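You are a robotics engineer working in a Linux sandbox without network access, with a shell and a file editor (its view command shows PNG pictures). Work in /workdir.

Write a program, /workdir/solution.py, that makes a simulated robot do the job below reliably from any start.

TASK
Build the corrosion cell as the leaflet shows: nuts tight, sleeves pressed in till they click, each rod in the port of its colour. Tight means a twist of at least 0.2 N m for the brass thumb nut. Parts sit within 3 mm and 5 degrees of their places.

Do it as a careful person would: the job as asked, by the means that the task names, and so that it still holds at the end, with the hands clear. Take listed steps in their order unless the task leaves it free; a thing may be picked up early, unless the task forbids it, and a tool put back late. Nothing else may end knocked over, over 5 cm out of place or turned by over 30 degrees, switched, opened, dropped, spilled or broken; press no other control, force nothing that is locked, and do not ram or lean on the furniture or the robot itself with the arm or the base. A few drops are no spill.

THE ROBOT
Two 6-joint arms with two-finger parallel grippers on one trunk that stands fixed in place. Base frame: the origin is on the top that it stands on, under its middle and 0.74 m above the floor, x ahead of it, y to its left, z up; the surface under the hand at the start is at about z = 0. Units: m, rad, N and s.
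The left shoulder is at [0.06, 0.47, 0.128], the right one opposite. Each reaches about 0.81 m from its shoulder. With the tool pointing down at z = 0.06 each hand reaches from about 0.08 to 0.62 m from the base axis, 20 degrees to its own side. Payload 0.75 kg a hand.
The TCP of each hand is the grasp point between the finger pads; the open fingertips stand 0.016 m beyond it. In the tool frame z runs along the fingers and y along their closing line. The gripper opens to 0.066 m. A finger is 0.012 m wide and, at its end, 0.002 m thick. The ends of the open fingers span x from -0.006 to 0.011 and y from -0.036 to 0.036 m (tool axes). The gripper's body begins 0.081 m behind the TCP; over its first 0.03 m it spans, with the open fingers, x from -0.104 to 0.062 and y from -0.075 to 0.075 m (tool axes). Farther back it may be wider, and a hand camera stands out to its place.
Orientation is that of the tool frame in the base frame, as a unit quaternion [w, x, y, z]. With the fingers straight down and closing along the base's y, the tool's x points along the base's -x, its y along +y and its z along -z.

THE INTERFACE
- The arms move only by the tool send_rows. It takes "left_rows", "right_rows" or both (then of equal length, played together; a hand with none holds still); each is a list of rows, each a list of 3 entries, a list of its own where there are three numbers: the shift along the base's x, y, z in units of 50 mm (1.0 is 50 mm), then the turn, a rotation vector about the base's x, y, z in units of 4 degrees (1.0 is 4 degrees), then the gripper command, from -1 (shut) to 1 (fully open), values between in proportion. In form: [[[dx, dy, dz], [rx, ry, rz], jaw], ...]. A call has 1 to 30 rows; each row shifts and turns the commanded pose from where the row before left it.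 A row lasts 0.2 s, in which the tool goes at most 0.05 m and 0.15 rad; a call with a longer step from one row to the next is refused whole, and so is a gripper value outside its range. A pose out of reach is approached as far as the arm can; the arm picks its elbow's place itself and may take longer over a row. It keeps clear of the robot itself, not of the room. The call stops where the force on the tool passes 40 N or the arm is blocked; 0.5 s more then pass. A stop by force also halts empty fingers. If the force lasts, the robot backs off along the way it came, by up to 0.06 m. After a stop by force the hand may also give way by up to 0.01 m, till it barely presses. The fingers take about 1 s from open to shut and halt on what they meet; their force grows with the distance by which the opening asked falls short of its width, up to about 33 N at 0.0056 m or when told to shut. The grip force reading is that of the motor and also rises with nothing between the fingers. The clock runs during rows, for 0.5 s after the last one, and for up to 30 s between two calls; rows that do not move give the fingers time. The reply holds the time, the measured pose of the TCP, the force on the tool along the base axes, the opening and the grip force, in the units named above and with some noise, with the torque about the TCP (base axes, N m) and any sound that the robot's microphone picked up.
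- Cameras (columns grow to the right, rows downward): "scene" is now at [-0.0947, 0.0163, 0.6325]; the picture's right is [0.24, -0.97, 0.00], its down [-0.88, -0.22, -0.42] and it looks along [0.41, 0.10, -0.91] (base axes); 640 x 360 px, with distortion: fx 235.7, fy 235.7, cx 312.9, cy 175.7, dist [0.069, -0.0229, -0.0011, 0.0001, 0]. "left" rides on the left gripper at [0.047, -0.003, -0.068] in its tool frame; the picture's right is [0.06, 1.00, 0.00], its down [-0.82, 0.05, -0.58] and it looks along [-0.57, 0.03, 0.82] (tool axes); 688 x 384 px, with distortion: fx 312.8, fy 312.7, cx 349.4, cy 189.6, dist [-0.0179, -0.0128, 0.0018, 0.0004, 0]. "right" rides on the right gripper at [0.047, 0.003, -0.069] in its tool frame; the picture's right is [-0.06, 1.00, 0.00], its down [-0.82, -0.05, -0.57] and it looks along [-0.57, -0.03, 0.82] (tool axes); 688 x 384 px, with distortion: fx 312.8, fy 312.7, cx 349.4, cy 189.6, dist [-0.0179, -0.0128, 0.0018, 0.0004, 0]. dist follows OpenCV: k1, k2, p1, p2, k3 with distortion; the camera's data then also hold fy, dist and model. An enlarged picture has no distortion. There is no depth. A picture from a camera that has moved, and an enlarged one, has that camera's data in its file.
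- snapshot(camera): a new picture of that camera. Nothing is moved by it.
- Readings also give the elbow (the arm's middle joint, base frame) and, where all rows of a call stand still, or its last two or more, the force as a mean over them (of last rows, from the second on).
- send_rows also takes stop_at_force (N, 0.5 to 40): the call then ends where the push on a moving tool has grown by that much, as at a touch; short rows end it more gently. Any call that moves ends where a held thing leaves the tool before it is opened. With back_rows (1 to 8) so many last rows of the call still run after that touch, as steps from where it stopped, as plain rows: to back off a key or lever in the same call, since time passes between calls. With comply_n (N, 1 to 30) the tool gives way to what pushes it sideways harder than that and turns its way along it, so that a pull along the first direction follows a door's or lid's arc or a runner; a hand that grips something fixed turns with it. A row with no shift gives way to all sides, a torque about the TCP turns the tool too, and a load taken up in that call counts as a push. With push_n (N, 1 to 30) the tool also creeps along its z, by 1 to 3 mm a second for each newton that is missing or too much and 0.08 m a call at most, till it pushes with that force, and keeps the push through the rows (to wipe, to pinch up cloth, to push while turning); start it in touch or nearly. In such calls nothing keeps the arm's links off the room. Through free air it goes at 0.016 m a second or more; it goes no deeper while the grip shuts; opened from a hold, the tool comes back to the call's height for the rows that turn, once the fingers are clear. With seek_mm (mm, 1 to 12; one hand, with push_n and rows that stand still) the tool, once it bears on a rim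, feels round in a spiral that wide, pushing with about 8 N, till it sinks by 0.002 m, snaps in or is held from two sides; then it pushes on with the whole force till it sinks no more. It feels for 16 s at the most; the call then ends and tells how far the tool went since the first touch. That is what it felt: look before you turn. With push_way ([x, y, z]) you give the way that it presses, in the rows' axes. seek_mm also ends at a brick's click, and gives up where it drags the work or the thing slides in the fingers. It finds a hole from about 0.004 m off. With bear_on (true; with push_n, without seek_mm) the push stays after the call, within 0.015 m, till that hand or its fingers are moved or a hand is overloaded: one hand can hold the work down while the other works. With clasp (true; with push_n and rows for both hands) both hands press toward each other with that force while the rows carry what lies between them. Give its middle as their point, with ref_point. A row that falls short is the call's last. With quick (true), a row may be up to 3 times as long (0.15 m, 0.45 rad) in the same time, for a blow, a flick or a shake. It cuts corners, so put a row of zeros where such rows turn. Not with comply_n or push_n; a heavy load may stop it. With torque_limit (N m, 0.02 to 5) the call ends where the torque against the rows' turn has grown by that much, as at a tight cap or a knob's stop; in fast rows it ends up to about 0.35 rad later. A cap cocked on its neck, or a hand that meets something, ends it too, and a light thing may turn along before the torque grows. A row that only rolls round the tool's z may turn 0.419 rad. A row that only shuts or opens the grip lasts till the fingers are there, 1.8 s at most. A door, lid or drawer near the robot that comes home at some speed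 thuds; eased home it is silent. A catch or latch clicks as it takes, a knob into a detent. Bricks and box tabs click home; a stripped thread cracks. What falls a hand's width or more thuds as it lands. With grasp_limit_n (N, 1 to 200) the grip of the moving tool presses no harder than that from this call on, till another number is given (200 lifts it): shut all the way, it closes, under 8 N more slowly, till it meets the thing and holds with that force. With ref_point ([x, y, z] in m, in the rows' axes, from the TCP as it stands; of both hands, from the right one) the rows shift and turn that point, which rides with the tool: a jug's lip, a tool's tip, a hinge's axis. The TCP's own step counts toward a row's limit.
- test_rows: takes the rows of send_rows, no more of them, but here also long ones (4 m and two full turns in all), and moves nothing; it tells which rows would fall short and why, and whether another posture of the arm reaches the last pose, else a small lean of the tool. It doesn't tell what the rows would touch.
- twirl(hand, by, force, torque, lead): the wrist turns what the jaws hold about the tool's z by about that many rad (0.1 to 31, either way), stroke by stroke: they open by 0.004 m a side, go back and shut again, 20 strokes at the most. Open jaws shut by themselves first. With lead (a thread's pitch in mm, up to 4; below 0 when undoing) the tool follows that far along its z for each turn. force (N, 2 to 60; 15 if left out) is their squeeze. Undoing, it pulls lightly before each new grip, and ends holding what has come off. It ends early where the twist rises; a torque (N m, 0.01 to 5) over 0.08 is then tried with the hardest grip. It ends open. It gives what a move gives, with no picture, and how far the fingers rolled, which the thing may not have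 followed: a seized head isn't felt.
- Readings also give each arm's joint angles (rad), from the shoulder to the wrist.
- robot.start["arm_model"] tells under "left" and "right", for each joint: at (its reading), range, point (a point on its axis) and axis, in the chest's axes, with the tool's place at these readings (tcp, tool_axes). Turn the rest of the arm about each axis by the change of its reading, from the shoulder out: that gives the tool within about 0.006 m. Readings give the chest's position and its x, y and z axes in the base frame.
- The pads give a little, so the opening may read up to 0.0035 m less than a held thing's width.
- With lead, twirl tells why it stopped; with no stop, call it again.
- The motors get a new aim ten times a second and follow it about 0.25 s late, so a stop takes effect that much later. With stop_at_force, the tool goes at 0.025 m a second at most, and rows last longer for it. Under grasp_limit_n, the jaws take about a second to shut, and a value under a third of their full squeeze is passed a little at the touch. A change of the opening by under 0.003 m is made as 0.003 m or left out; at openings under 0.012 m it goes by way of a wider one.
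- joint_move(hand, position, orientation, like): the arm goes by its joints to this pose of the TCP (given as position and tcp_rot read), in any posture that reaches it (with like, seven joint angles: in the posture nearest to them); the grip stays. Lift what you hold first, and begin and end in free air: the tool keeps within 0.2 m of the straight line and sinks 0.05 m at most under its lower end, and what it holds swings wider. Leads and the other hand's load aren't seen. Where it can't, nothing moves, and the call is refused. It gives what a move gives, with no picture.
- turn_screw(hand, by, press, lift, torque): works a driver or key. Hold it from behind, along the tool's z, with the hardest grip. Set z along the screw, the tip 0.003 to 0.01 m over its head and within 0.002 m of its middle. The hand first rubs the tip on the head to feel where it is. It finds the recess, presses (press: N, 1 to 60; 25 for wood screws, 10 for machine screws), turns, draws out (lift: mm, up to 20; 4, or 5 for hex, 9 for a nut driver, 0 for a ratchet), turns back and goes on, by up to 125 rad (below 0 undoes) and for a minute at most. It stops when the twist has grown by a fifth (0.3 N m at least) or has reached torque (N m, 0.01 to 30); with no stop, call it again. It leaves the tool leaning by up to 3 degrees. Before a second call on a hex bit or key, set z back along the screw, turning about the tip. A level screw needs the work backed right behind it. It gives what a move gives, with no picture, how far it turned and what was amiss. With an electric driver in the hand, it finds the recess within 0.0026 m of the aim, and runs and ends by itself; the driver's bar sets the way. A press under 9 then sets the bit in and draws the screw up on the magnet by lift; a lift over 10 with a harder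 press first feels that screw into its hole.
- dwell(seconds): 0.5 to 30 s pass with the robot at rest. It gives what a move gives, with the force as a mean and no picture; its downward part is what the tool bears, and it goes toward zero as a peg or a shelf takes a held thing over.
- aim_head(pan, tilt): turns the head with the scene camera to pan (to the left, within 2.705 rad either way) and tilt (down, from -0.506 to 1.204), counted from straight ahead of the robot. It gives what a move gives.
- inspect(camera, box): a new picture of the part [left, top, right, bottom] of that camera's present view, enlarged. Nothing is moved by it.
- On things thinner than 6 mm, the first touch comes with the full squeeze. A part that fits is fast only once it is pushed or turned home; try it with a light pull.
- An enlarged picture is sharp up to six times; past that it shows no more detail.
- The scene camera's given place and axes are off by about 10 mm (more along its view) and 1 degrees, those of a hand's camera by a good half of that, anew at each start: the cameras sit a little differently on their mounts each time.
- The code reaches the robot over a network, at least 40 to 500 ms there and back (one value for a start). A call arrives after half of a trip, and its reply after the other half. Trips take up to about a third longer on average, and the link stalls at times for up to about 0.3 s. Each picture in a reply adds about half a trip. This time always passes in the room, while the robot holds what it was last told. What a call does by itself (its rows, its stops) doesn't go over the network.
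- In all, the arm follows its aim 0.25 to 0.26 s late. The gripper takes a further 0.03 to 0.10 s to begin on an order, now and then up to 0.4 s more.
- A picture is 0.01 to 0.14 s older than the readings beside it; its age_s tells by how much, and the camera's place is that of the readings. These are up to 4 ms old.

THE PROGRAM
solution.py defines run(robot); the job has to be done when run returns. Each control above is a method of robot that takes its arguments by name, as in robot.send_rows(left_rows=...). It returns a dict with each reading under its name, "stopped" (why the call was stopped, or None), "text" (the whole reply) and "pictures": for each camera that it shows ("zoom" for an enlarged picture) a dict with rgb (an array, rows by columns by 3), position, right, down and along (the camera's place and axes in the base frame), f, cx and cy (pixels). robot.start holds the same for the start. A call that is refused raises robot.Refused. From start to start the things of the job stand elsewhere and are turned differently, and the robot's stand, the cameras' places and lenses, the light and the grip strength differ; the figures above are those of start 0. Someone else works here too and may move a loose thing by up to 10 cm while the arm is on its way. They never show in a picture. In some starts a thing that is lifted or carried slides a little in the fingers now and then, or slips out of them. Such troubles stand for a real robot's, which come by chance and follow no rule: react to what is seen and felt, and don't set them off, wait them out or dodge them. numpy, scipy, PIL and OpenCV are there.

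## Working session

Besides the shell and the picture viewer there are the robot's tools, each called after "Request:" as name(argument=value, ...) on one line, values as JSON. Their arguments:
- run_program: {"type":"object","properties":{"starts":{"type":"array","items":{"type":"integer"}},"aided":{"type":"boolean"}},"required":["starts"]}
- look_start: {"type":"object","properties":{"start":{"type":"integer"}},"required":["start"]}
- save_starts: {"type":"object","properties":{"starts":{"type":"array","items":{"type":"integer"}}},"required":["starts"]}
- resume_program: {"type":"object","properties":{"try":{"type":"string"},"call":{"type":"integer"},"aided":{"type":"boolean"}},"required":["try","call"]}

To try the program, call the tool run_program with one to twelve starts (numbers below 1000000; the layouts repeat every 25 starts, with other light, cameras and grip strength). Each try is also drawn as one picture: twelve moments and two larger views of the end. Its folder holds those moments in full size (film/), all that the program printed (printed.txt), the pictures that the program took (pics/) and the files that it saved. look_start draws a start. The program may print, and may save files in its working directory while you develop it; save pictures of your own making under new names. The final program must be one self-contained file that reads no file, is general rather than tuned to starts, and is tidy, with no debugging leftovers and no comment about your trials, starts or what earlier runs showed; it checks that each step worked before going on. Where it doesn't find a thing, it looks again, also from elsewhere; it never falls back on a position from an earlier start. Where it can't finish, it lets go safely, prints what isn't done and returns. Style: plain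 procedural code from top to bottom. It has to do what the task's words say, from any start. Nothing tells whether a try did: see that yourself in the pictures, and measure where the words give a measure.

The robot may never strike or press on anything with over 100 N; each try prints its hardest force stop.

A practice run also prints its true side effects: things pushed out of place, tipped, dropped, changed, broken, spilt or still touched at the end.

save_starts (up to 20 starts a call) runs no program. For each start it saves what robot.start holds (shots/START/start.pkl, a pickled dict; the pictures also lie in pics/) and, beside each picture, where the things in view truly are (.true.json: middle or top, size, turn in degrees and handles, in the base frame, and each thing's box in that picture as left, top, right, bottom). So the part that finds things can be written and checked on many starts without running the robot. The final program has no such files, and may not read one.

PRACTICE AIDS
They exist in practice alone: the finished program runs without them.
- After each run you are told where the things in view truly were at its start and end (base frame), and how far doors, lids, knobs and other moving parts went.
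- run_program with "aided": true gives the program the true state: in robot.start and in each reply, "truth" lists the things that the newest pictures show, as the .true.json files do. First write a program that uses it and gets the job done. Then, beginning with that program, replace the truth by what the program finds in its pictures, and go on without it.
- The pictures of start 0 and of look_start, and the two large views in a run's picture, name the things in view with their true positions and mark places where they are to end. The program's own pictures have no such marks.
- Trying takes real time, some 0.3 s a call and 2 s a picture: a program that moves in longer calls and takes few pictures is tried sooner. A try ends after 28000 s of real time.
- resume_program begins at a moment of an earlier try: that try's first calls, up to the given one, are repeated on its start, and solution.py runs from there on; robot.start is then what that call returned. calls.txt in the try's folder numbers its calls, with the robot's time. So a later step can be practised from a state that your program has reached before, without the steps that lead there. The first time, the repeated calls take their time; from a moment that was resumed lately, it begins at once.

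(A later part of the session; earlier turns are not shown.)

```bash
cd /workdir && cat src/d_motion* src/e_look*
```

```text
# ---------------------------------------------------------------- moving

ENCODER_STEP = 2 * math.pi / 4096
DITHER = (1.6, -1.4, 1.2, -1.0, 0.8, -0.5, 0.0)
SHOULDER_JOINT = np.eye(6)[1]
SMALL_PARTS = 0.018         # a route keeps above this height, for parts that have not been seen


class Trouble(Exception):
    """A step did not work out as planned."""


def new_arm(robot, side, things, sounds):
    arm = {"robot": robot, "side": side, "things": things, "sounds": sounds, "opening": FULL_OPENING, "load": None,
           "grip": None, "base": np.eye(4), "offsets": np.zeros(6), "mount": CAMERA_MOUNT[side], "parked": False,
           "fingers": CAMERA_MOUNT[side], "sightings": [], "bias": np.zeros(6), "drift": np.zeros(3)}
    take_reply(arm, robot.start)
    lose_command(arm)
    return arm


def listen(arm, reply):
    for line in reply["text"].splitlines():
        if "heard" in line:
            arm["sounds"] += re.findall(r"snap|click|pop", line)
    return reply


def clicks(arm):
    """How many push fits have been heard to click home and not to pop out again."""
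    return len(arm["sounds"]) - 2 * arm["sounds"].count("pop")


def take_reply(arm, reply):
    side = arm["side"]
    q = np.array(reply[side + "_joint angles"])[[0, 1, 3, 4, 5, 6]]
    arm["q"] = np.round(q / ENCODER_STEP) * ENCODER_STEP * ((-1, 1, 1, -1, 1, -1) if side == "left" else 1)
    arm["width"] = reply[side + "_gripper_width"]
    arm["force"] = np.array(reply[side + "_ft_force"])
    arm["reply"] = reply
    return listen(arm, reply)


def hand_at(arm, q=None):
    """Where the hand truly is at these joint readings (the latest, if none are given)."""
    return arm["base"] @ forward(arm["side"], (arm["q"] if q is None else q) + arm["offsets"])


def camera_at(arm, q=None):
    return hand_at(arm, q) @ arm["mount"]


def joints_for(arm, T):
    """The joint readings that put the hand at T; None if the arm cannot take them."""
    q = backward(arm["side"], inverse(arm["base"]) @ T)
    if q is None or (q < JOINT_LOW).any() or (q > JOINT_HIGH).any():
        return None
    rail = apply(T, RAIL) - SHOULDER[arm["side"]]
    if ((np.hypot(rail[:, 0], rail[:, 1]) < KEEP_OUT) & (rail[:, 2] < 0.05)).any():
        return None
    return q - arm["offsets"]


def need_joints(arm, T):
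    q = joints_for(arm, T)
    if q is None:
        raise Trouble("a pose is out of the %s arm's reach" % arm["side"])
    return q


def strain(q):
    """How awkward a posture is: nearly stretched, twisted or close to a joint's end."""
    return (6 * max(0, 0.8 - q[2]) ** 2 + 25 * max(0, 0.56 - q[2]) + 0.3 * q[3] ** 2 + 0.02 * q[5] ** 2
            + 8 * max(0, abs(q[5]) - 2.8) + 8 * max(0, q[4] - 2.05) + 3 * max(0, 0.6 - q[4])
            + 6 * max(0, q[2] - 2.65) + 4 * max(0, -1.3 - q[1]))


def leverage(q):
    """The lever, in m, with which the arm's weight bears on its shoulder."""
    return (rot_y(q[1]) @ UPPER_ARM)[0] + 0.62 * FOREARM * math.sin(q[1] + q[2])


def friction(q):
    """How far each joint trails its command, in rad."""
    return np.array([2.5, 3.3 + 35 * abs(leverage(q)), 8, 3.3, 4.5, 2]) * 0.001


def command_for(arm, q):
    """The pose to command so that the sagging joints come to rest at q."""
    return forward(arm["side"], q - arm["bias"] - np.array([0, 68 * leverage(q) - 2, 6, 0, 2.5, 0]) * 0.001)


def lose_command(arm):
    """After a stop the arm holds about the pose that it stood in, but its command is not known exactly."""
    arm["aim"], arm["command"], arm["sure"] = arm["q"].copy(), command_for(arm, arm["q"]), False


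def regain_command(arm):
    """Sets the commanded pose outright, in free air."""
    side, arm["bias"] = arm["side"], np.zeros(6)
    T = command_for(arm, arm["aim"])
    x, y, z, w = Rotation.from_matrix(T[:3, :3]).as_quat().tolist()
    try:
        reply = arm["robot"].joint_move(hand=side, position=T[:3, 3].tolist(), orientation=[w, x, y, z],
                                        like=list(arm["reply"][side + "_joint angles"]))
        arm["sure"] = not take_reply(arm, reply)["stopped"]
    except arm["robot"].Refused:
        pass
    arm["command"] = T


def rows_between(poses, opening):
    """Rows that lead through these poses."""
    rows, jaw = [], float(np.clip(2 * opening / FULL_OPENING - 1, -1, 1))
    for A, B in zip(poses, poses[1:]):
        shift, turn = B[:3, 3] - A[:3, 3], rot_log(B[:3, :3] @ A[:3, :3].T)
        rolls = length(shift) < 1e-9 and length(np.cross(turn, A[:3, 2])) < 1e-9
        n = max(1, math.ceil(max(length(shift) / 0.048, length(turn) / (0.41 if rolls else 0.145))))
        rows += [[np.round(shift / n / 0.05, 7).tolist(), np.round(turn / n / (4 * DEG), 7).tolist(), jaw]] * n
    return rows


def play(arm, path, **options):
    """Runs the joints through a path, a row for each step. Returns why it stopped, or None."""
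    commands = [arm["command"]] + [command_for(arm, q) for q in path]
    rows, arm["parked"] = rows_between(commands, arm["opening"]), False
    for i in range(0, len(rows), 30):
        reply = take_reply(arm, arm["robot"].send_rows(**{arm["side"] + "_rows": rows[i:i + 30]}, **options))
        if reply["stopped"] or "push_n" in options or "out of reach" in reply["text"]:
            lose_command(arm)
            return reply["stopped"]
    arm["aim"], arm["command"] = np.array(path[-1]), commands[-1]
    return None


def play_freely(arm, path):
    stopped = play(arm, path)
    if stopped:
        raise Trouble("the %s arm was stopped on its way: %s" % (arm["side"], stopped))


def set_opening(arm, opening, **options):
    arm["opening"] = opening
    return play(arm, [arm["aim"]], **options)


def shut(arm, force=200):
    set_opening(arm, 0.0, grasp_limit_n=force)


def roll(arm, to, step=0.4, **options):
    """Turns the last joint alone."""
    start = arm["aim"][5]
    angles = np.linspace(start, to, 1 + math.ceil(abs(to - start) / step + 1e-6))
    return play(arm, [np.r_[arm["aim"][:5], a] for a in angles], **options)


def learn_sag(arm, gain):
    """Takes over a share of the gap between the joints' readings and what the command should give."""
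    gap = gain * (arm["q"] - arm["aim"])
    arm["aim"], arm["bias"] = arm["aim"] + gap, arm["bias"] + gap


def against_friction(start, path):
    """The path with each joint led by its friction while it moves, and centred again at the end."""
    steps = np.diff(np.vstack([start] + list(path)), axis=0)
    lead = friction(path[-1]) * np.tanh(steps * len(path) / 0.002)
    return list(np.array(path) + lead) + [path[-1] + lead[-1], path[-1]]


def straight_path(arm, A, B, step):
    shift, turn = B[:3, 3] - A[:3, 3], rot_log(B[:3, :3] @ A[:3, :3].T)
    n = max(1, math.ceil(max(length(shift) / step, length(turn) / (step * 5))))
    return [need_joints(arm, pose(A[:3, 3] + shift * t, rot_exp(turn * t) @ A[:3, :3]))
            for t in np.arange(1, n + 1) / n]


def glide(arm, T, step=0.012):
    """Moves the hand straight to T."""
    play_freely(arm, against_friction(arm["aim"], straight_path(arm, hand_at(arm, arm["aim"]), T, step)))


def lift(arm, height):
    """Raises the hand from where it stands: straight while the arm reaches, and the rest at the shoulder."""
    T = hand_at(arm)
    straight = next(h for h in np.linspace(height, 0, 9) if h == 0 or joints_for(arm, raised(T, h)) is not None)
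    if straight > 0:
        glide(arm, raised(T, straight), 0.01)
    if straight < height:
        play_freely(arm, [arm["aim"] - SHOULDER_JOINT * (height - straight) * t for t in (0.7, 1.4, 2.1)])


def settle(arm, T, level=1.0 * MM, height=1.5 * MM, tries=4):
    """Corrects the hand till it reads as being at T."""
    for attempt in range(tries):
        error = hand_at(arm)[:3, 3] - T[:3, 3]
        if length(error[:2]) < level and abs(error[2]) < height:
            return
        learn_sag(arm, 0.9 if attempt == 0 else 0.6)
        glide(arm, T)


def balls_of(arm):
    balls = hand_points(max(arm["opening"], arm["width"]))
    return balls if arm["load"] is None else np.vstack([balls, load_points(arm["load"]["kind"], arm["grip"])])


def ways_up(arm, q, gap):
    """Ever longer chains of postures that rise from q: straight where that is clear, else aslant or at the shoulder."""
    chains = [[q]]
    for height in (0.04, 0.04, 0.05, 0.06, 0.07):
        last = chains[-1][-1]
        sideways = [(0, 0)] + [polar(0.4 * height, a) for a in np.arange(6) * math.pi / 3]
        ups = [joints_for(arm, shifted(hand_at(arm, last), (x, y, height))) for x, y in sideways]
        ups = [up for up in ups if up is not None and up[2] > 0.45 and abs(up - last).max() < 0.8]
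        ups.append(last + (0, -0.12, 0, 0, min(0.1, max(0, 2.12 - last[4])), 0))
        rooms = [min(0.025, gap(up), 0.006 + gap((last + up) / 2), 0.009 + gap((3 * last + up) / 4)) for up in ups]
        chains.append(chains[-1] + [next(up for up, room in zip(ups, rooms) if room > max(rooms) - 0.003)])
    return chains


def route(arm, goal):
    """Joint waypoints to the goal that keep clear of everything, by way of raised poses where needed."""
    side, start, balls = arm["side"], arm["aim"], balls_of(arm)
    tubes, boxes = obstacles(arm["things"], [arm["load"]])
    around = np.vstack([tubes, (0, 0, -1, SMALL_PARTS, 9, -1)]), boxes
    gap = lambda q: clearance(side, q, hand_at(arm, q), balls, around)
    ends = [(hand_at(arm, q)[:3, 3], min(gap(q), 0.015) - 0.002) for q in (start, goal)]

    @functools.cache
    def is_clear(a, b, margin):
        a, b = np.array(a), np.array(b)
        n = 2 + int(length((b - a) * (0.6, 0.6, 0.45, 0.2, 0.22, 0.11)) / 0.012)
        for t in sorted(np.arange(1, n + 1) / n, key=lambda t: (t * 7.3) % 1):
            q = a + (b - a) * t
            p = hand_at(arm, q)[:3, 3]
            if gap(q) < min([margin] + [g + 0.15 * max(0, length(p - e) - 0.02) for e, g in ends]):
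                return False
        return True

    ups, downs = ways_up(arm, start, gap), ways_up(arm, goal, gap)
    for across, rising in ((0.022, 0.022), (0.022, 0.008), (0.022, 0.0), (0.01, 0.0), (0.003, -0.003)):
        for i, j in sorted(np.ndindex(6, 6), key=lambda ij: (sum(ij), abs(ij[0] - ij[1]))):
            way = ups[i] + downs[j][::-1]
            legs = [(tuple(a), tuple(b)) for a, b in zip(way, way[1:])]
            if is_clear(*legs.pop(i), across) and all(is_clear(*leg, rising) for leg in legs):
                note('route',across,rising,(i,j,[round(gap(q)*1e3) for q in way])) if rising<0.02 else 0
                return way
    raise Trouble("the %s arm finds no clear way" % side)


def travel_joints(arm, goal):
    """Goes to a posture by a clear route, easing in and out."""
    way = np.array(route(arm, goal))
    marks = [0.0]
    for a, b in zip(way, way[1:]):
        A, B = forward(arm["side"], a), forward(arm["side"], b)
        marks.append(marks[-1] + max(1e-6, length(B[:3, 3] - A[:3, 3]) / 0.04, abs(b - a).max() / 0.14))
    n = math.ceil(marks[-1] * (1.0 if arm["load"] is None else 1.3)) + 3
    pace = np.minimum(1.0, np.minimum(np.arange(1, n + 1), np.arange(n, 0, -1)) / 3)
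    at = np.cumsum(pace) / pace.sum() * marks[-1]
    path = np.stack([np.interp(at, marks, way[:, j]) for j in range(6)], 1)
    shake = [goal + (friction(goal) + 0.0015) * a for a in DITHER[2:]]
    if arm["sure"]:
        play_freely(arm, list(path[:-1]) + shake)
    else:
        play_freely(arm, path)
        regain_command(arm)
        play_freely(arm, shake)
    learn_sag(arm, 0.8)


def travel(arm, T):
    park(arm["other"])
    travel_joints(arm, need_joints(arm, T))


def park(arm):
    """Lifts the arm out of the other's way and of the scene camera's view."""
    if not arm["parked"]:
        travel_joints(arm, np.array([0.55 if arm["side"] == "left" else -0.55, -0.35, 1.5, 0.0, 1.75, 0.0]))
        arm["parked"] = True


# ---------------------------------------------------------------- the hand cameras

UPRIGHT = 0.004                 # how far, in rad, a standing part may seem to lean to a calibrated camera
LOOK = np.array([-0.31, 0.0, 0.951])    # the line of sight, in the tool's axes, that stays clear of the fingers


def finger_mask(view, hand, opening):
    mask = np.zeros(view["size"][::-1], np.uint8)
    for s in (1, -1):
        corners = [(x * MM, s * (y * MM + opening / 2), (16 - h) * MM) for h in (0, 20, 40, 58)
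                   for x in finger_section(h)[:2] for y in finger_section(h)[2:]]
        pixels = np.clip(project(view, apply(hand, corners)), -4000, 4000)
        cv2.fillConvexPoly(mask, cv2.convexHull(pixels.astype(np.int32)), 1)
    return cv2.dilate(mask, np.ones((3, 3), np.uint8), iterations=2 + int(view["f"][0] / 300))


def zoom_box(view, points, least):
    """The box of a camera's whole picture that holds these points, at least `least` pixels wide."""
    pixels = np.clip(project(view, points), 0, view["size"])
    shape = view["size"] / view["size"][0]
    span = min(view["size"][0], max(least, *((np.ptp(pixels, axis=0) + 16) / shape))) * shape
    corner = np.clip((pixels.min(0) + pixels.max(0) - span) / 2, 0, view["size"] - span)
    return [int(v) for v in (*corner, *(corner + span))]


def look(arm, points=None):
    """A calibrated view from the hand's camera, enlarged on these points if some are given."""
    side, robot = arm["side"], arm["robot"]
    box = None
    if points is not None:
        box = zoom_box(make_view(robot.start["pictures"][side], camera_at(arm)), points, 120)
    if box is None or box[2] - box[0] > 600:
        picture = listen(arm, robot.snapshot(camera=side))["pictures"][side]
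    else:
        picture = listen(arm, robot.inspect(camera=side, box=box))["pictures"]["zoom"]
    q = backward(side, given_pose(picture) @ inverse(CAMERA_MOUNT[side]))
    if q is not None and abs(q - arm["q"]).max() < 0.03:
        arm["q"] = q
    view = make_view(picture, camera_at(arm))
    view["q"] = arm["q"]
    view["hidden"] = finger_mask(view, hand_at(arm), arm["width"])
    return view


def extent(kind, T, margin=0.0):
    """The corners of a box round a part."""
    r, top = MODELS[kind]["radius"] + margin, MODELS[kind]["top"]
    return apply(T, [polar(r, a) + (z,) for a in np.arange(8) * math.pi / 4 for z in (0, top)])


def finger_edges(opening):
    t = np.linspace(0.08, 0.95, 16)[:, None]
    lines = [(edge + (0, opening / 2, 0)) * (1, s, 1) for s in (1, -1) for edge in FINGER_EDGES]
    return (np.vstack([a + (b - a) * t for a, b in lines]),
            np.vstack([np.tile((b - a) / length(b - a), (len(t), 1)) for a, b in lines]))


def calibrate_fingers(arm):
    """Finds the fingers in the hand's own camera, which sits differently on its mount each time."""
    side, views = arm["side"], []
    for opening in (0.02, FULL_OPENING):
        set_opening(arm, opening)
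        picture = arm["robot"].inspect(camera=side, box=[170, 90, 530, 290])["pictures"]["zoom"]
        views.append(dict(make_view(picture, CAMERA_MOUNT[side]), edges=finger_edges(arm["width"])))
    guesses = [pose(CAMERA_MOUNT[side][:3, :3] @ (u, v, 0)) for u in (0, -0.007, 0.007) for v in (0, -0.007, 0.007)]
    T, share, _ = max((fit_edges(views, lambda T, view: view["edges"], guess, [0.007] * 3 + [0.012] * 3, 0.006, 12)
                       for guess in guesses), key=lambda fit: fit[1])
    if share < 0.6:
        return False
    arm["mount"] = arm["fingers"] = inverse(T) @ CAMERA_MOUNT[side]
    return True


def robust_fit(misfit, x, priors):
    """Gauss-Newton steps on residuals in units of their spread; large ones, but for the priors, count less."""
    for _ in range(3):
        r = misfit(x)
        J = np.stack([(misfit(x + 1e-5 * e) - r) / 1e-5 for e in np.eye(len(x))], 1)
        w = np.ones(len(r))
        for _ in range(5):
            step = np.linalg.lstsq(J * w[:, None], -r * w, rcond=None)[0]
            w[priors:] = (1 + ((r + J @ step)[priors:] / 2.5) ** 2) ** -0.5
        x = x + step
    return x


def calibrate_arm(arm):
    """Fits the joints' offsets and the camera's mount to all sightings of large parts so far."""
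    side, sightings = arm["side"], arm["sightings"]
    marks = {s["mark"]: inverse(arm["base"]) @ camera_at(arm, s["q"]) @ s["seen"] for s in sightings}
    spread = np.array([0.001, 0.006, 0.008, 0.04, 0.04, 0.04, 0.002, 0.001, 0.003, 0.005, 0.008, 0.005])

    def unpack(x):
        places = {mark: upright(T[0, 3] + d[0], T[1, 3] + d[1], 0, yaw_of(T) + d[2])
                  for (mark, T), d in zip(marks.items(), x[12:].reshape(-1, 3))}
        return x[:6], nudged(np.eye(4), x[6:12]) @ arm["fingers"], places

    def misfit(x):
        offsets, mount, places = unpack(x)
        return np.concatenate([x[:12] / spread] + [
            s["weight"] @ difference(s["seen"], inverse(forward(side, s["q"] + offsets) @ mount)
                                     @ raised(places[s["mark"]], s["z"])) for s in sightings])

    x = np.r_[arm["offsets"], difference(np.eye(4), arm["mount"] @ inverse(arm["fingers"])), np.zeros(3 * len(marks))]
    arm["offsets"], arm["mount"], places = unpack(robust_fit(misfit, x, 12))
    return {mark: arm["base"] @ T for mark, T in places.items()}


def add_sighting(arm, view, T, covariance, mark, z=0.0):
    floor = np.diag([0.2 * MM] * 3 + [0.001] * 3) ** 2
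    arm["sightings"].append({"q": view["q"], "seen": inverse(view["camera"]) @ T, "mark": mark, "z": z,
                             "weight": np.linalg.inv(np.linalg.cholesky(covariance + floor))})
    return calibrate_arm(arm)[mark]


def viewpoint(arm, target, distance, heading=0.0, pitch=0.0, margin=0.02):
    """A clear pose that has the camera look at a point, with about this heading (from the arm's own) and pitch."""
    side, balls, around = arm["side"], balls_of(arm), obstacles(arm["things"], [arm["load"]])
    wishes = [(abs(turn) + 2.5 * abs(lean) + 12 * far, turn, lean, far)
              for turn in np.arange(-9, 9) * 20 * DEG for lean in np.arange(-3, 5) * 10 * DEG for far in (0, 0.04, 0.09)]
    best = None
    for cost, turn, lean, far in sorted(wishes):
        if best is not None and cost >= best[0]:
            break
        R = tool_axes(bearing(side, target) + heading + turn, pitch + lean)
        T = pose(target - R @ (LOOK * (distance + far) + CAMERA_MOUNT[side][:3, 3]), R)
        q = joints_for(arm, T)
        if q is not None and (best is None or cost + strain(q) < best[0]):
            if clearance(side, q, T, balls, around) > margin:
                best = (cost + strain(q), T)
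    if best is None:
        raise Trouble("the %s arm finds no place to look from" % side)
    return best[1]


def screens(things, part):
    """The things near a part that may hide some of it."""
    return [(MODELS[t["kind"]]["solids"], t["pose"]) for t in things
            if t is not part and t["kind"] in MODELS and t["pose"] is not None and apart(t["pose"], part["pose"]) < 0.2]
```

```bash
cd /workdir && cat src/f_find* src/h_survey*
```

```text
# ---------------------------------------------------------------- finding the parts in a view

BENCH = (-0.04, 0.68, -0.62, 0.64)      # the part of the bench within the arms' reach: least and most x and y
CELL = 2 * MM                           # the pixel of a map of the bench
SURE = {"jar": 0.45, "nut": 0.5}       # the share of a model's edges that has to be met, where it is not 0.7

# Hue and its spread in degrees, least and most saturation, least and most value.
COLOURS = {
    "bench": (139, 9, 0.14, 0.3, 0.5, 1.3), "glass": (140, 22, 0.09, 0.42, 0.45, 1.3),
    "steel": (185, 29, 0.06, 0.3, 0.4, 1.15), "white": (0, 180, 0, 0.135, 0.95, 9), "black": (0, 180, 0, 0.14, 0, 0.62),
    "brass": (48, 22, 0.13, 1, 0.25, 9), "orange": (15, 8, 0.45, 1, 0.5, 9), "red": (3, 9, 0.5, 1, 0.35, 9),
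    "yellow": (50, 9, 0.6, 1, 0.5, 9), "green": (131, 14, 0.45, 1, 0.3, 9), "blue": (216, 14, 0.4, 1, 0.3, 9),
    "purple": (268, 20, 0.28, 1, 0.3, 9)}

# How a part looks from above: the colours that it may show, and in mm at which height and between which radii.
SPOTS = {"stand": (["steel"], 14, 0, 77), "gasket": (["orange"], 8, 43, 57), "lid": (["white"], 10, 48, 78),
         "nut": (["brass", "white"], 10, 5, 13), "sleeve": (["black"], 14, 0, 10)}


def painted(view, colour):
    """Which pixels have a colour, with the light set such that the green bench looks as usual."""
    if "hsv" not in view:
        few = view["rgb"][::4, ::4].reshape(-1, 3)
        green = few[(few[:, 1] > 1.08 * few[:, 0]) & (few[:, 1] > few[:, 2]) & (few[:, 1] > 45)]
        bench = np.median(green, axis=0) if len(green) > 200 else np.array([150.0, 185.0, 160.0])
        view["hsv"] = cv2.cvtColor((view["rgb"] / bench * (0.81, 1.0, 0.87)).astype(np.float32), cv2.COLOR_RGB2HSV)
    hue, spread, s0, s1, v0, v1 = COLOURS[colour]
    h, s, v = cv2.split(view["hsv"])
    return ((abs((h - hue + 180) % 360 - 180) <= spread) & (s >= s0) & (s <= s1) & (v >= v0) & (v <= v1)).astype(np.float32)


def bench_map(view, layer, z):
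    """A layer of the picture laid out on the level plane at height z; zero where that is out of sight."""
    x, y = np.meshgrid(np.arange(*BENCH[:2], CELL), np.arange(*BENCH[2:], CELL))
    pixels = project(view, np.dstack([x, y, np.full(x.shape, z)]))
    return sample(layer, pixels) * in_sight(view, pixels)


def map_place(score):
    row, column = np.unravel_index(score.argmax(), score.shape)
    return np.array([BENCH[0] + column * CELL, BENCH[2] + row * CELL])


def kernel_axes(reach, yaw=0.0):
    ticks = np.arange(-int(reach / CELL), int(reach / CELL) + 1) * CELL
    x, y = np.meshgrid(ticks, ticks)
    return x * math.cos(yaw) + y * math.sin(yaw), y * math.cos(yaw) - x * math.sin(yaw)


def mean_under(layer, kernel):
    kernel = kernel.astype(np.float32) / np.count_nonzero(kernel)
    return cv2.filter2D(layer, -1, kernel, borderType=cv2.BORDER_CONSTANT)


def colour_score(view, kind, foot):
    """A map of how well a part's colour fills its shape and not the ring round it."""
    colours, z, hole, radius = SPOTS[kind]
    r = np.hypot(*kernel_axes((1.3 * radius + 10) * MM)) / MM
    body, ring = (r >= hole) & (r <= radius), (r > 1.15 * radius + 4) & (r <= 1.3 * radius + 10)
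    seen = bench_map(view, np.ones(view["size"][::-1], np.float32), foot + z * MM)
    layers = [bench_map(view, painted(view, colour), foot + z * MM) for colour in colours]
    return np.max([mean_under(layer, body) / np.maximum(mean_under(seen, body), 0.6)
                   - mean_under(layer, ring) / np.maximum(mean_under(seen, ring), 0.3) for layer in layers], axis=0)


def glass_score(view):
    """A map of how clearly the bench darkens inside the two rims of a jar."""
    x, y = kernel_axes(0.056)
    rim = (abs(np.hypot(x, y) - 0.05) < 0.0025) / 0.05
    shade, score = np.log(cv2.GaussianBlur(view["rgb"][..., 0], (0, 0), 1) + 10), 0
    for z in (0.001, 0.081):
        level = cv2.GaussianBlur(bench_map(view, shade, z), (0, 0), 0.8)
        dx, dy = (cv2.Sobel(level, cv2.CV_32F, *d) / 8 for d in ((1, 0), (0, 1)))
        weight = cv2.erode(bench_map(view, painted(view, "glass"), z), np.ones((5, 5))) / np.hypot(np.hypot(dx, dy), 0.012)
        score = score + (mean_under(dx * weight, x * rim) + mean_under(dy * weight, y * rim)) / 2
    return score


def spots(view, kind, count, foot):
    """The places where a part of this kind may stand, the clearest first."""
    score, places = glass_score(view) if kind == "jar" else colour_score(view, kind, foot), []
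    while len(places) < count and score.max() > 0.2:
        places.append(map_place(score))
        row, column = np.unravel_index(score.argmax(), score.shape)
        cv2.circle(score, (int(column), int(row)), int(1.3 * MODELS[kind]["radius"] / CELL), 0, -1)
    return places


def likely_turns(view, kind, T):
    """How a keyed part may be turned: the lid by the colours of its ports, the stand by its studs."""
    turns = np.arange(120) * 3 * DEG
    poses = [T @ upright(0, 0, 0, turn) for turn in turns]
    if kind == "lid":
        ring = np.array([polar(11, a) + (0,) for a in np.arange(8) * math.pi / 4])
        scores = sum(sample(painted(view, colour), project(view, [apply(P, (port + ring) * MM) for P in poses])).sum(1)
                     for colour, port in PORTS[1:])
        return [turns[np.convolve(np.tile(scores, 3), np.hanning(7), "same")[120:240].argmax()]]
    studs = dict(MODELS[kind], rims=MODELS[kind]["rims"][2:])
    scores = np.array([edge_scores(view, studs, P, np.zeros((1, 3)), 1.5)[0] for P in poses])
    best = turns[scores.argmax()]
    return [best + a * DEG for a in (0, 110, 125, -110, -125)]


def fit_part(view, kind, guess, radius, lean, others=()):
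    """Fits a standing part within a radius of a guess, however it is turned. Returns pose, share and covariance."""
    model, keyed = MODELS[kind], kind in KEYED
    doubt = [0.004, 0.004, 0.3 * lean, lean, lean, 0.05 if keyed else 0]
    plain = dict(model, rims=model["rims"][:2], flanks=[]) if keyed else model
    fit = search_model(view, plain, guess, radius, doubt, others)[0]
    if not keyed:
        return fit
    fits = [fit_model([view], model, fit[0] @ upright(0, 0, 0, turn), doubt, 0.004, others)
            for turn in likely_turns(view, kind, fit[0])]
    return max(fits, key=lambda fit: fit[1])


def find_parts(view, kind, count, things, foot=0.0):
    """Poses of up to so many parts of one kind that stand where nothing is known to be."""
    model, found = MODELS[kind], []
    taken = [(t["pose"], MODELS[t["kind"]]["radius"]) for t in things if t["kind"] in MODELS and t["pose"] is not None]
    for place in spots(view, kind, count + (14 if model["radius"] < 0.02 else 3), foot):
        guess = upright(*place, foot)
        T, share, _ = fit_part(view, kind, guess, 0.006 + 0.25 * model["radius"], 0.025, screens(things, {"pose": guess}))
        note('  spot',kind,place*1e3,fmt(T),'%.2f'%share)
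        middle = on_plane(view, project(view, apply(T, (0, 0, model["middle"]))), foot + model["middle"])[0]
        T = upright(*middle[:2], foot, yaw_of(T))
        if share > SURE.get(kind, 0.7) and all(apart(T, P) > 0.75 * (model["radius"] + radius) for P, radius in taken):
            found.append(T)
            taken.append((T, model["radius"]))
        if len(found) == count:
            break
    return found


def best_placing(score_of, yaws, least):
    scores = [(score.max(), map_place(score), yaw) for yaw in yaws for score in [score_of(yaw)]]
    best, place, yaw = max(scores, key=lambda entry: entry[0])
    note('  placing',place*1e3,yaw/DEG,'%.2f'%best)
    return upright(*place, 0, yaw) if best > least else None


def find_leaflet(view):
    """The middle of the leaflet's lower edge; its x points behind the leaflet."""
    paper, bench = (bench_map(view, painted(view, colour), 0.0) for colour in ("white", "bench"))

    def score_of(yaw):
        x, y = kernel_axes(0.26, yaw)
        sheet = (x > 0) & (x < 0.03) & (abs(y) < 0.215)
        return mean_under(paper - bench, sheet) - mean_under(paper, (abs(x) < 0.03) & (abs(y) < 0.255) & ~sheet)

    return best_placing(score_of, np.arange(-15, 16) * 2 * DEG, 0.15)


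def cap_map(view, colour):
    """Where a rod with a cap of this colour seems to stand in the rack."""
    layer = bench_map(view, painted(view, colour), HANDLING[rod_kind(colour)]["height"] + 0.005)
    return mean_under(layer, np.hypot(*kernel_axes(0.01)) < 0.009)


def find_rack(view):
    """The rack's pose, from its dark body and the row of caps above it."""
    caps = np.max([cap_map(view, colour) for colour in {colour for colour, _ in PORTS}], axis=0)
    dark = bench_map(view, painted(view, "black"), 0.04)

    def score_of(yaw):
        x, y = kernel_axes(0.17, yaw)
        slots = np.min([np.hypot(x, y - slot) for slot in RACK_SLOTS], axis=0) < 0.004
        body, ends = (abs(x) < 0.02) & (abs(y) < 0.138), (abs(x) < 0.02) & (abs(abs(y) - 0.155) < 0.01)
        return mean_under(caps, slots) + mean_under(dark, body) - 0.5 * mean_under(dark, ends)

    return best_placing(score_of, np.arange(-45, 45) * 2 * DEG, 0.7)


def find_rods(view, rack, rods):
    """Gives those of the rods whose colour shows above a slot of the rack their pose."""
    places = apply(rack, [(0, slot, 0.042 - RACK_DEPTH) for slot in RACK_SLOTS])
    cells = ((places[:, :2] - (BENCH[0], BENCH[2])) / CELL)[None]
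    match = np.array([sample(cv2.dilate(cap_map(view, rod["colour"]), np.ones((9, 9))), cells)[0] for rod in rods])
    note('  rods',match.max(1))
    for i, j in zip(*linear_sum_assignment(-match)):
        if match[i, j] > 0.3:
            rods[i]["pose"] = pose(places[j])


def tube_points(tubes):
    return [[np.add((x, y), polar(radius + MM, a)).tolist() + [z] for a in np.arange(16) * math.pi / 8 for z in (z0, z1)]
            for x, y, z0, z1, radius, _ in tubes]


def hiding(view, things):
    """The view with the robot's feet and these things blanked out, but for what shows through the jar."""
    shapes = tube_points(ROBOT_FEET)
    for thing in things:
        T, kind = thing["pose"], thing["kind"]
        if T is None or kind == "jar":
            continue
        if kind == "leaflet":
            shapes.append(apply(T, [(x, y, z) for x, z in ((0, 0), (0.17, 0.27)) for y in (-0.22, 0.22)]))
        elif kind == "rack":
            shapes.append(apply(T, lattice(-0.021, 0.021, -0.14, 0.14, 0, 0.043, 1)))
        else:
            shapes += [apply(T, points) for points in tube_points(MODELS[kind]["tubes"])]
    hidden = np.zeros(view["size"][::-1], np.uint8) if view["hidden"] is None else view["hidden"].copy()
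    for points in shapes:
        pixels = project(view, points)
        pixels = np.clip(pixels[pixels[:, 0] > -1e4], -4000, 6000)
        if len(pixels) > 2:
            cv2.fillConvexPoly(hidden, cv2.convexHull(pixels.astype(np.int32)), 1)
    return dict(view, hidden=hidden)


def take_stock(things, view, whole=True):
    """Looks in a view, of the whole bench or of a part of it, for the things that have no pose; the large ones first."""
    leaflet, rack, mark = the(things, "leaflet"), the(things, "rack"), cell_mark(things)
    if leaflet["pose"] is None:
        leaflet["pose"] = find_leaflet(view)
    for kind in ("lid", "cell", "gasket", "rod", "jar", "nut", "sleeve"):
        lost = [thing for thing in ([mark] if kind == "cell" else loose(things, kind)) if thing["pose"] is None]
        if lost and kind == "rod":
            before_leaflet = hiding(view, [thing for thing in things if thing["kind"] in ("stand", "lid")])
            found = find_rack(before_leaflet) if whole or rack["pose"] is None else None
            rack["pose"] = rack["pose"] if found is None else found
            if rack["pose"] is not None:
                find_rods(before_leaflet, rack["pose"], loose(things, "rod"))
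        elif lost:
            foot = mark["seat"][2, 3] if kind == "cell" else 0.0
            for thing, T in zip(lost, find_parts(hiding(view, things), lost[0]["kind"], len(lost), things, foot)):
                set_pose(things, thing, T)
# ---------------------------------------------------------------- looking round

# Heading and pitch of the views from which an arm is calibrated.
CALIBRATION_VIEWS = [(0, 0), (1.7, 0.1), (0, 0.4), (-1.7, -0.15), (-2.6, -0.3)]


def reach_of(arm, T):
    return length((T[:3, 3] - SHOULDER[arm["side"]])[:2])


def scene_view(job):
    """The whole bench as the scene camera sees it, with the arms out of the way."""
    robot = job["robot"]
    for arm in job["arms"]:
        park(arm)
    picture = robot.snapshot(camera="scene")["pictures"]["scene"]
    whole = make_view(picture, given_pose(picture) @ job["eye"])
    xs, ys = np.linspace(*BENCH[:2], 4), np.linspace(*BENCH[2:], 4)
    boxes = [zoom_box(whole, [(x, y, 0) for x in xs[i:i + 2] for y in ys[j:j + 2]], 107) for i, j in np.ndindex(3, 3)]
    view = mosaic([robot.inspect(camera="scene", box=box)["pictures"]["zoom"] for box in boxes], whole["camera"])
    note('scene view',dbg(view,'scene'))
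    return view


def lookouts(things):
    """Points of the bench to search by hand: those behind the rack and the cell first."""
    rack, stand = the(things, "rack")["pose"], the(things, "stand")["pose"]
    points = [] if rack is None else [apply(rack, (0.09, y, 0)) for y in (0.06, -0.12)]
    points += [] if stand is None else [stand[:3, 3] * (1, 1, 0) + d for d in ((0.11, 0, 0), (0.05, -0.12, 0))]
    return points + [np.array([x, y, 0]) for y in (-0.45, -0.18, 0.15, 0.42) for x in (0.18, 0.36, 0.54)]


def find(job, wanted):
    """Looks for those of the wanted things that are lost: with the scene camera, then from place to place by hand."""
    things = job["things"]
    lost = lambda: [thing["name"] for thing in wanted if thing["pose"] is None]
    if lost():
        take_stock(things, scene_view(job))
    for point in lookouts(things):
        if not lost():
            return
        note('searching',lost(),point)
        arm = min(job["arms"], key=lambda arm: reach_of(arm, pose(point)))
        try:
            place = viewpoint(arm, point, 0.3, margin=0.04)
        except Trouble:
            continue
        arm["opening"] = FULL_OPENING
        travel(arm, place)
        view = look(arm)
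        note('search view',dbg(view,'search'))
        take_stock(things, view, whole=False)
    if lost():
        raise Trouble("not to be found: " + ", ".join(lost()))


def sight(arm, part, heading, pitch):
    """Looks at a large part from one more side, and calibrates the arm by all that it has seen."""
    kind, model = part["kind"], MODELS[part["kind"]]
    middle = apply(part["pose"], (0, 0, 0.6 * model["middle"]))
    travel(arm, viewpoint(arm, middle, 0.24 if kind == "lid" else 0.29, heading, pitch, 0.025))
    if not arm["sightings"] and not calibrate_fingers(arm):
        raise Trouble("the %s camera does not see its fingers" % arm["side"])
    T, share, _ = fit_part(look(arm), kind, part["pose"], 0.09, 0.04)
    if share > 0.4:
        view = look(arm, extent(kind, T, 0.008))
        T, share, covariance = fit_model([view], model, T, [0.01, 0.01, 0.008, 0.05, 0.05, 0.08], 0.003)
        note('sight',arm['side'],dbg(view,'cal_'+kind,(kind,T),T=T),fmt(T),'%.2f'%share,'was',fmt(part['pose']),tru(kind,T))
    if share < 0.6:
        set_pose(arm["things"], part, None)
        raise Trouble("the %s is not where it was" % kind)
    set_pose(arm["things"], part, add_sighting(arm, view, T, covariance, kind))


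def calibrate(job, arm):
    """Calibrates an arm on the nearer of stand and lid. The second arm takes over the first one's frame."""
    things = job["things"]
    stand, lid = the(things, "stand"), the(things, "lid")
    find(job, [thing for thing in things if thing["kind"] not in ("nut", "sleeve")])
    near = min(stand, lid, key=lambda part: reach_of(arm, part["pose"]) + 0.1 * (part is lid))
    known = stand["pose"] if arm["other"]["sightings"] else None
    arm["sightings"] = []
    for part, views in ((near, CALIBRATION_VIEWS), (stand, CALIBRATION_VIEWS[:2] if near is lid else [])):
        for heading, pitch in views:
            sight(arm, part, heading, pitch)
    if known is not None:
        arm["base"] = known @ inverse(stand["pose"]) @ arm["base"]
    places = calibrate_arm(arm)
    misses = [length((camera_at(arm, s["q"]) @ s["seen"] - places[s["mark"]])[:3, 3]) for s in arm["sightings"]]
    note('calibrated',arm['side'],np.array(misses)*1e3,'offsets',arm['offsets']*1e3,'base',fmt(arm['base']))
    if max(misses) > 0.003 or apart(arm["base"], np.eye(4)) > 0.07:
        for other in job["arms"]:
            other["sightings"], other["base"] = [], np.eye(4)
        raise Trouble("the %s arm's views do not agree" % arm["side"])
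    for kind, T in places.items():
        set_pose(things, the(things, kind), T)


def range_scene_camera(job):
    """Finds how far the scene camera is off along its view, by the size of the large round parts, and takes stock."""
    job["eye"] = np.eye(4)
    view = scene_view(job)

    def score(eye):
        moved, total = dict(view, camera=view["camera"] @ eye), 0.0
        for kind in ("stand", "gasket", "lid"):
            plain = dict(MODELS[kind], rims=MODELS[kind]["rims"][:2], flanks=[])
            fits = [search_model(moved, plain, upright(*place), 0.02, [0.004] * 3 + [0.025, 0.025, 0])[0]
                    for place in spots(moved, kind, 2, 0.0)]
            total += max([share - abs(T[2, 3]) / 0.05 for T, share, _ in fits], default=0.0)
        return total

    job["eye"] = max((pose((0, 0, 0.015 * k)) for k in sorted(range(-4, 5), key=abs)), key=score)
    note('range',job['eye'][2,3])
    take_stock(job["things"], dict(view, camera=view["camera"] @ job["eye"]))


def calibrate_scene_camera(job):
    """Sets the scene camera right by the stand and the lid, and finds everything else again."""
    things, view = job["things"], scene_view(job)
    points, pixels = [], []
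    for kind in KEYED:
        T, share, _ = fit_part(view, kind, the(things, kind)["pose"], 0.09, 0.04)
        if share < 0.6:
            set_pose(things, the(things, kind), None)
            raise Trouble("the %s is not where it was" % kind)
        edge = outline(MODELS[kind], T, view)[0][::20]
        points.append(apply(the(things, kind)["pose"], edge))
        pixels.append(project(view, apply(T, edge)))

    def misfit(x):
        error = project(dict(view, camera=nudged(view["camera"], x)), np.vstack(points)) - np.vstack(pixels)
        return np.r_[x / 0.015, error.ravel() / 1.5]

    x = robust_fit(misfit, robust_fit(misfit, np.zeros(6), 6), 6)
    job["eye"] = nudged(job["eye"], x)
    note('eye',x*1e3,'misfit %.2f'%(1.5*abs(misfit(x)[6:]).max()))
    for thing in things:
        thing["doubt"], thing["pose"] = 0.0, thing["pose"] if thing["kind"] in KEYED else None
    take_stock(things, dict(view, camera=nudged(view["camera"], x)))
    note('stock',*['\n   %s %s %s'%(t['name'],t['pose'] is not None and fmt(t['pose']),t['pose'] is not None and tru(t['kind'],t['pose'])) for t in things])


def calibrate_all(job):
    """Calibrates both arms and the scene camera."""
    for arm in job["arms"]:
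        arm["sightings"], arm["base"] = [], np.eye(4)
    range_scene_camera(job)
    for arm in job["arms"]:
        calibrate(job, arm)
    calibrate_scene_camera(job)
```

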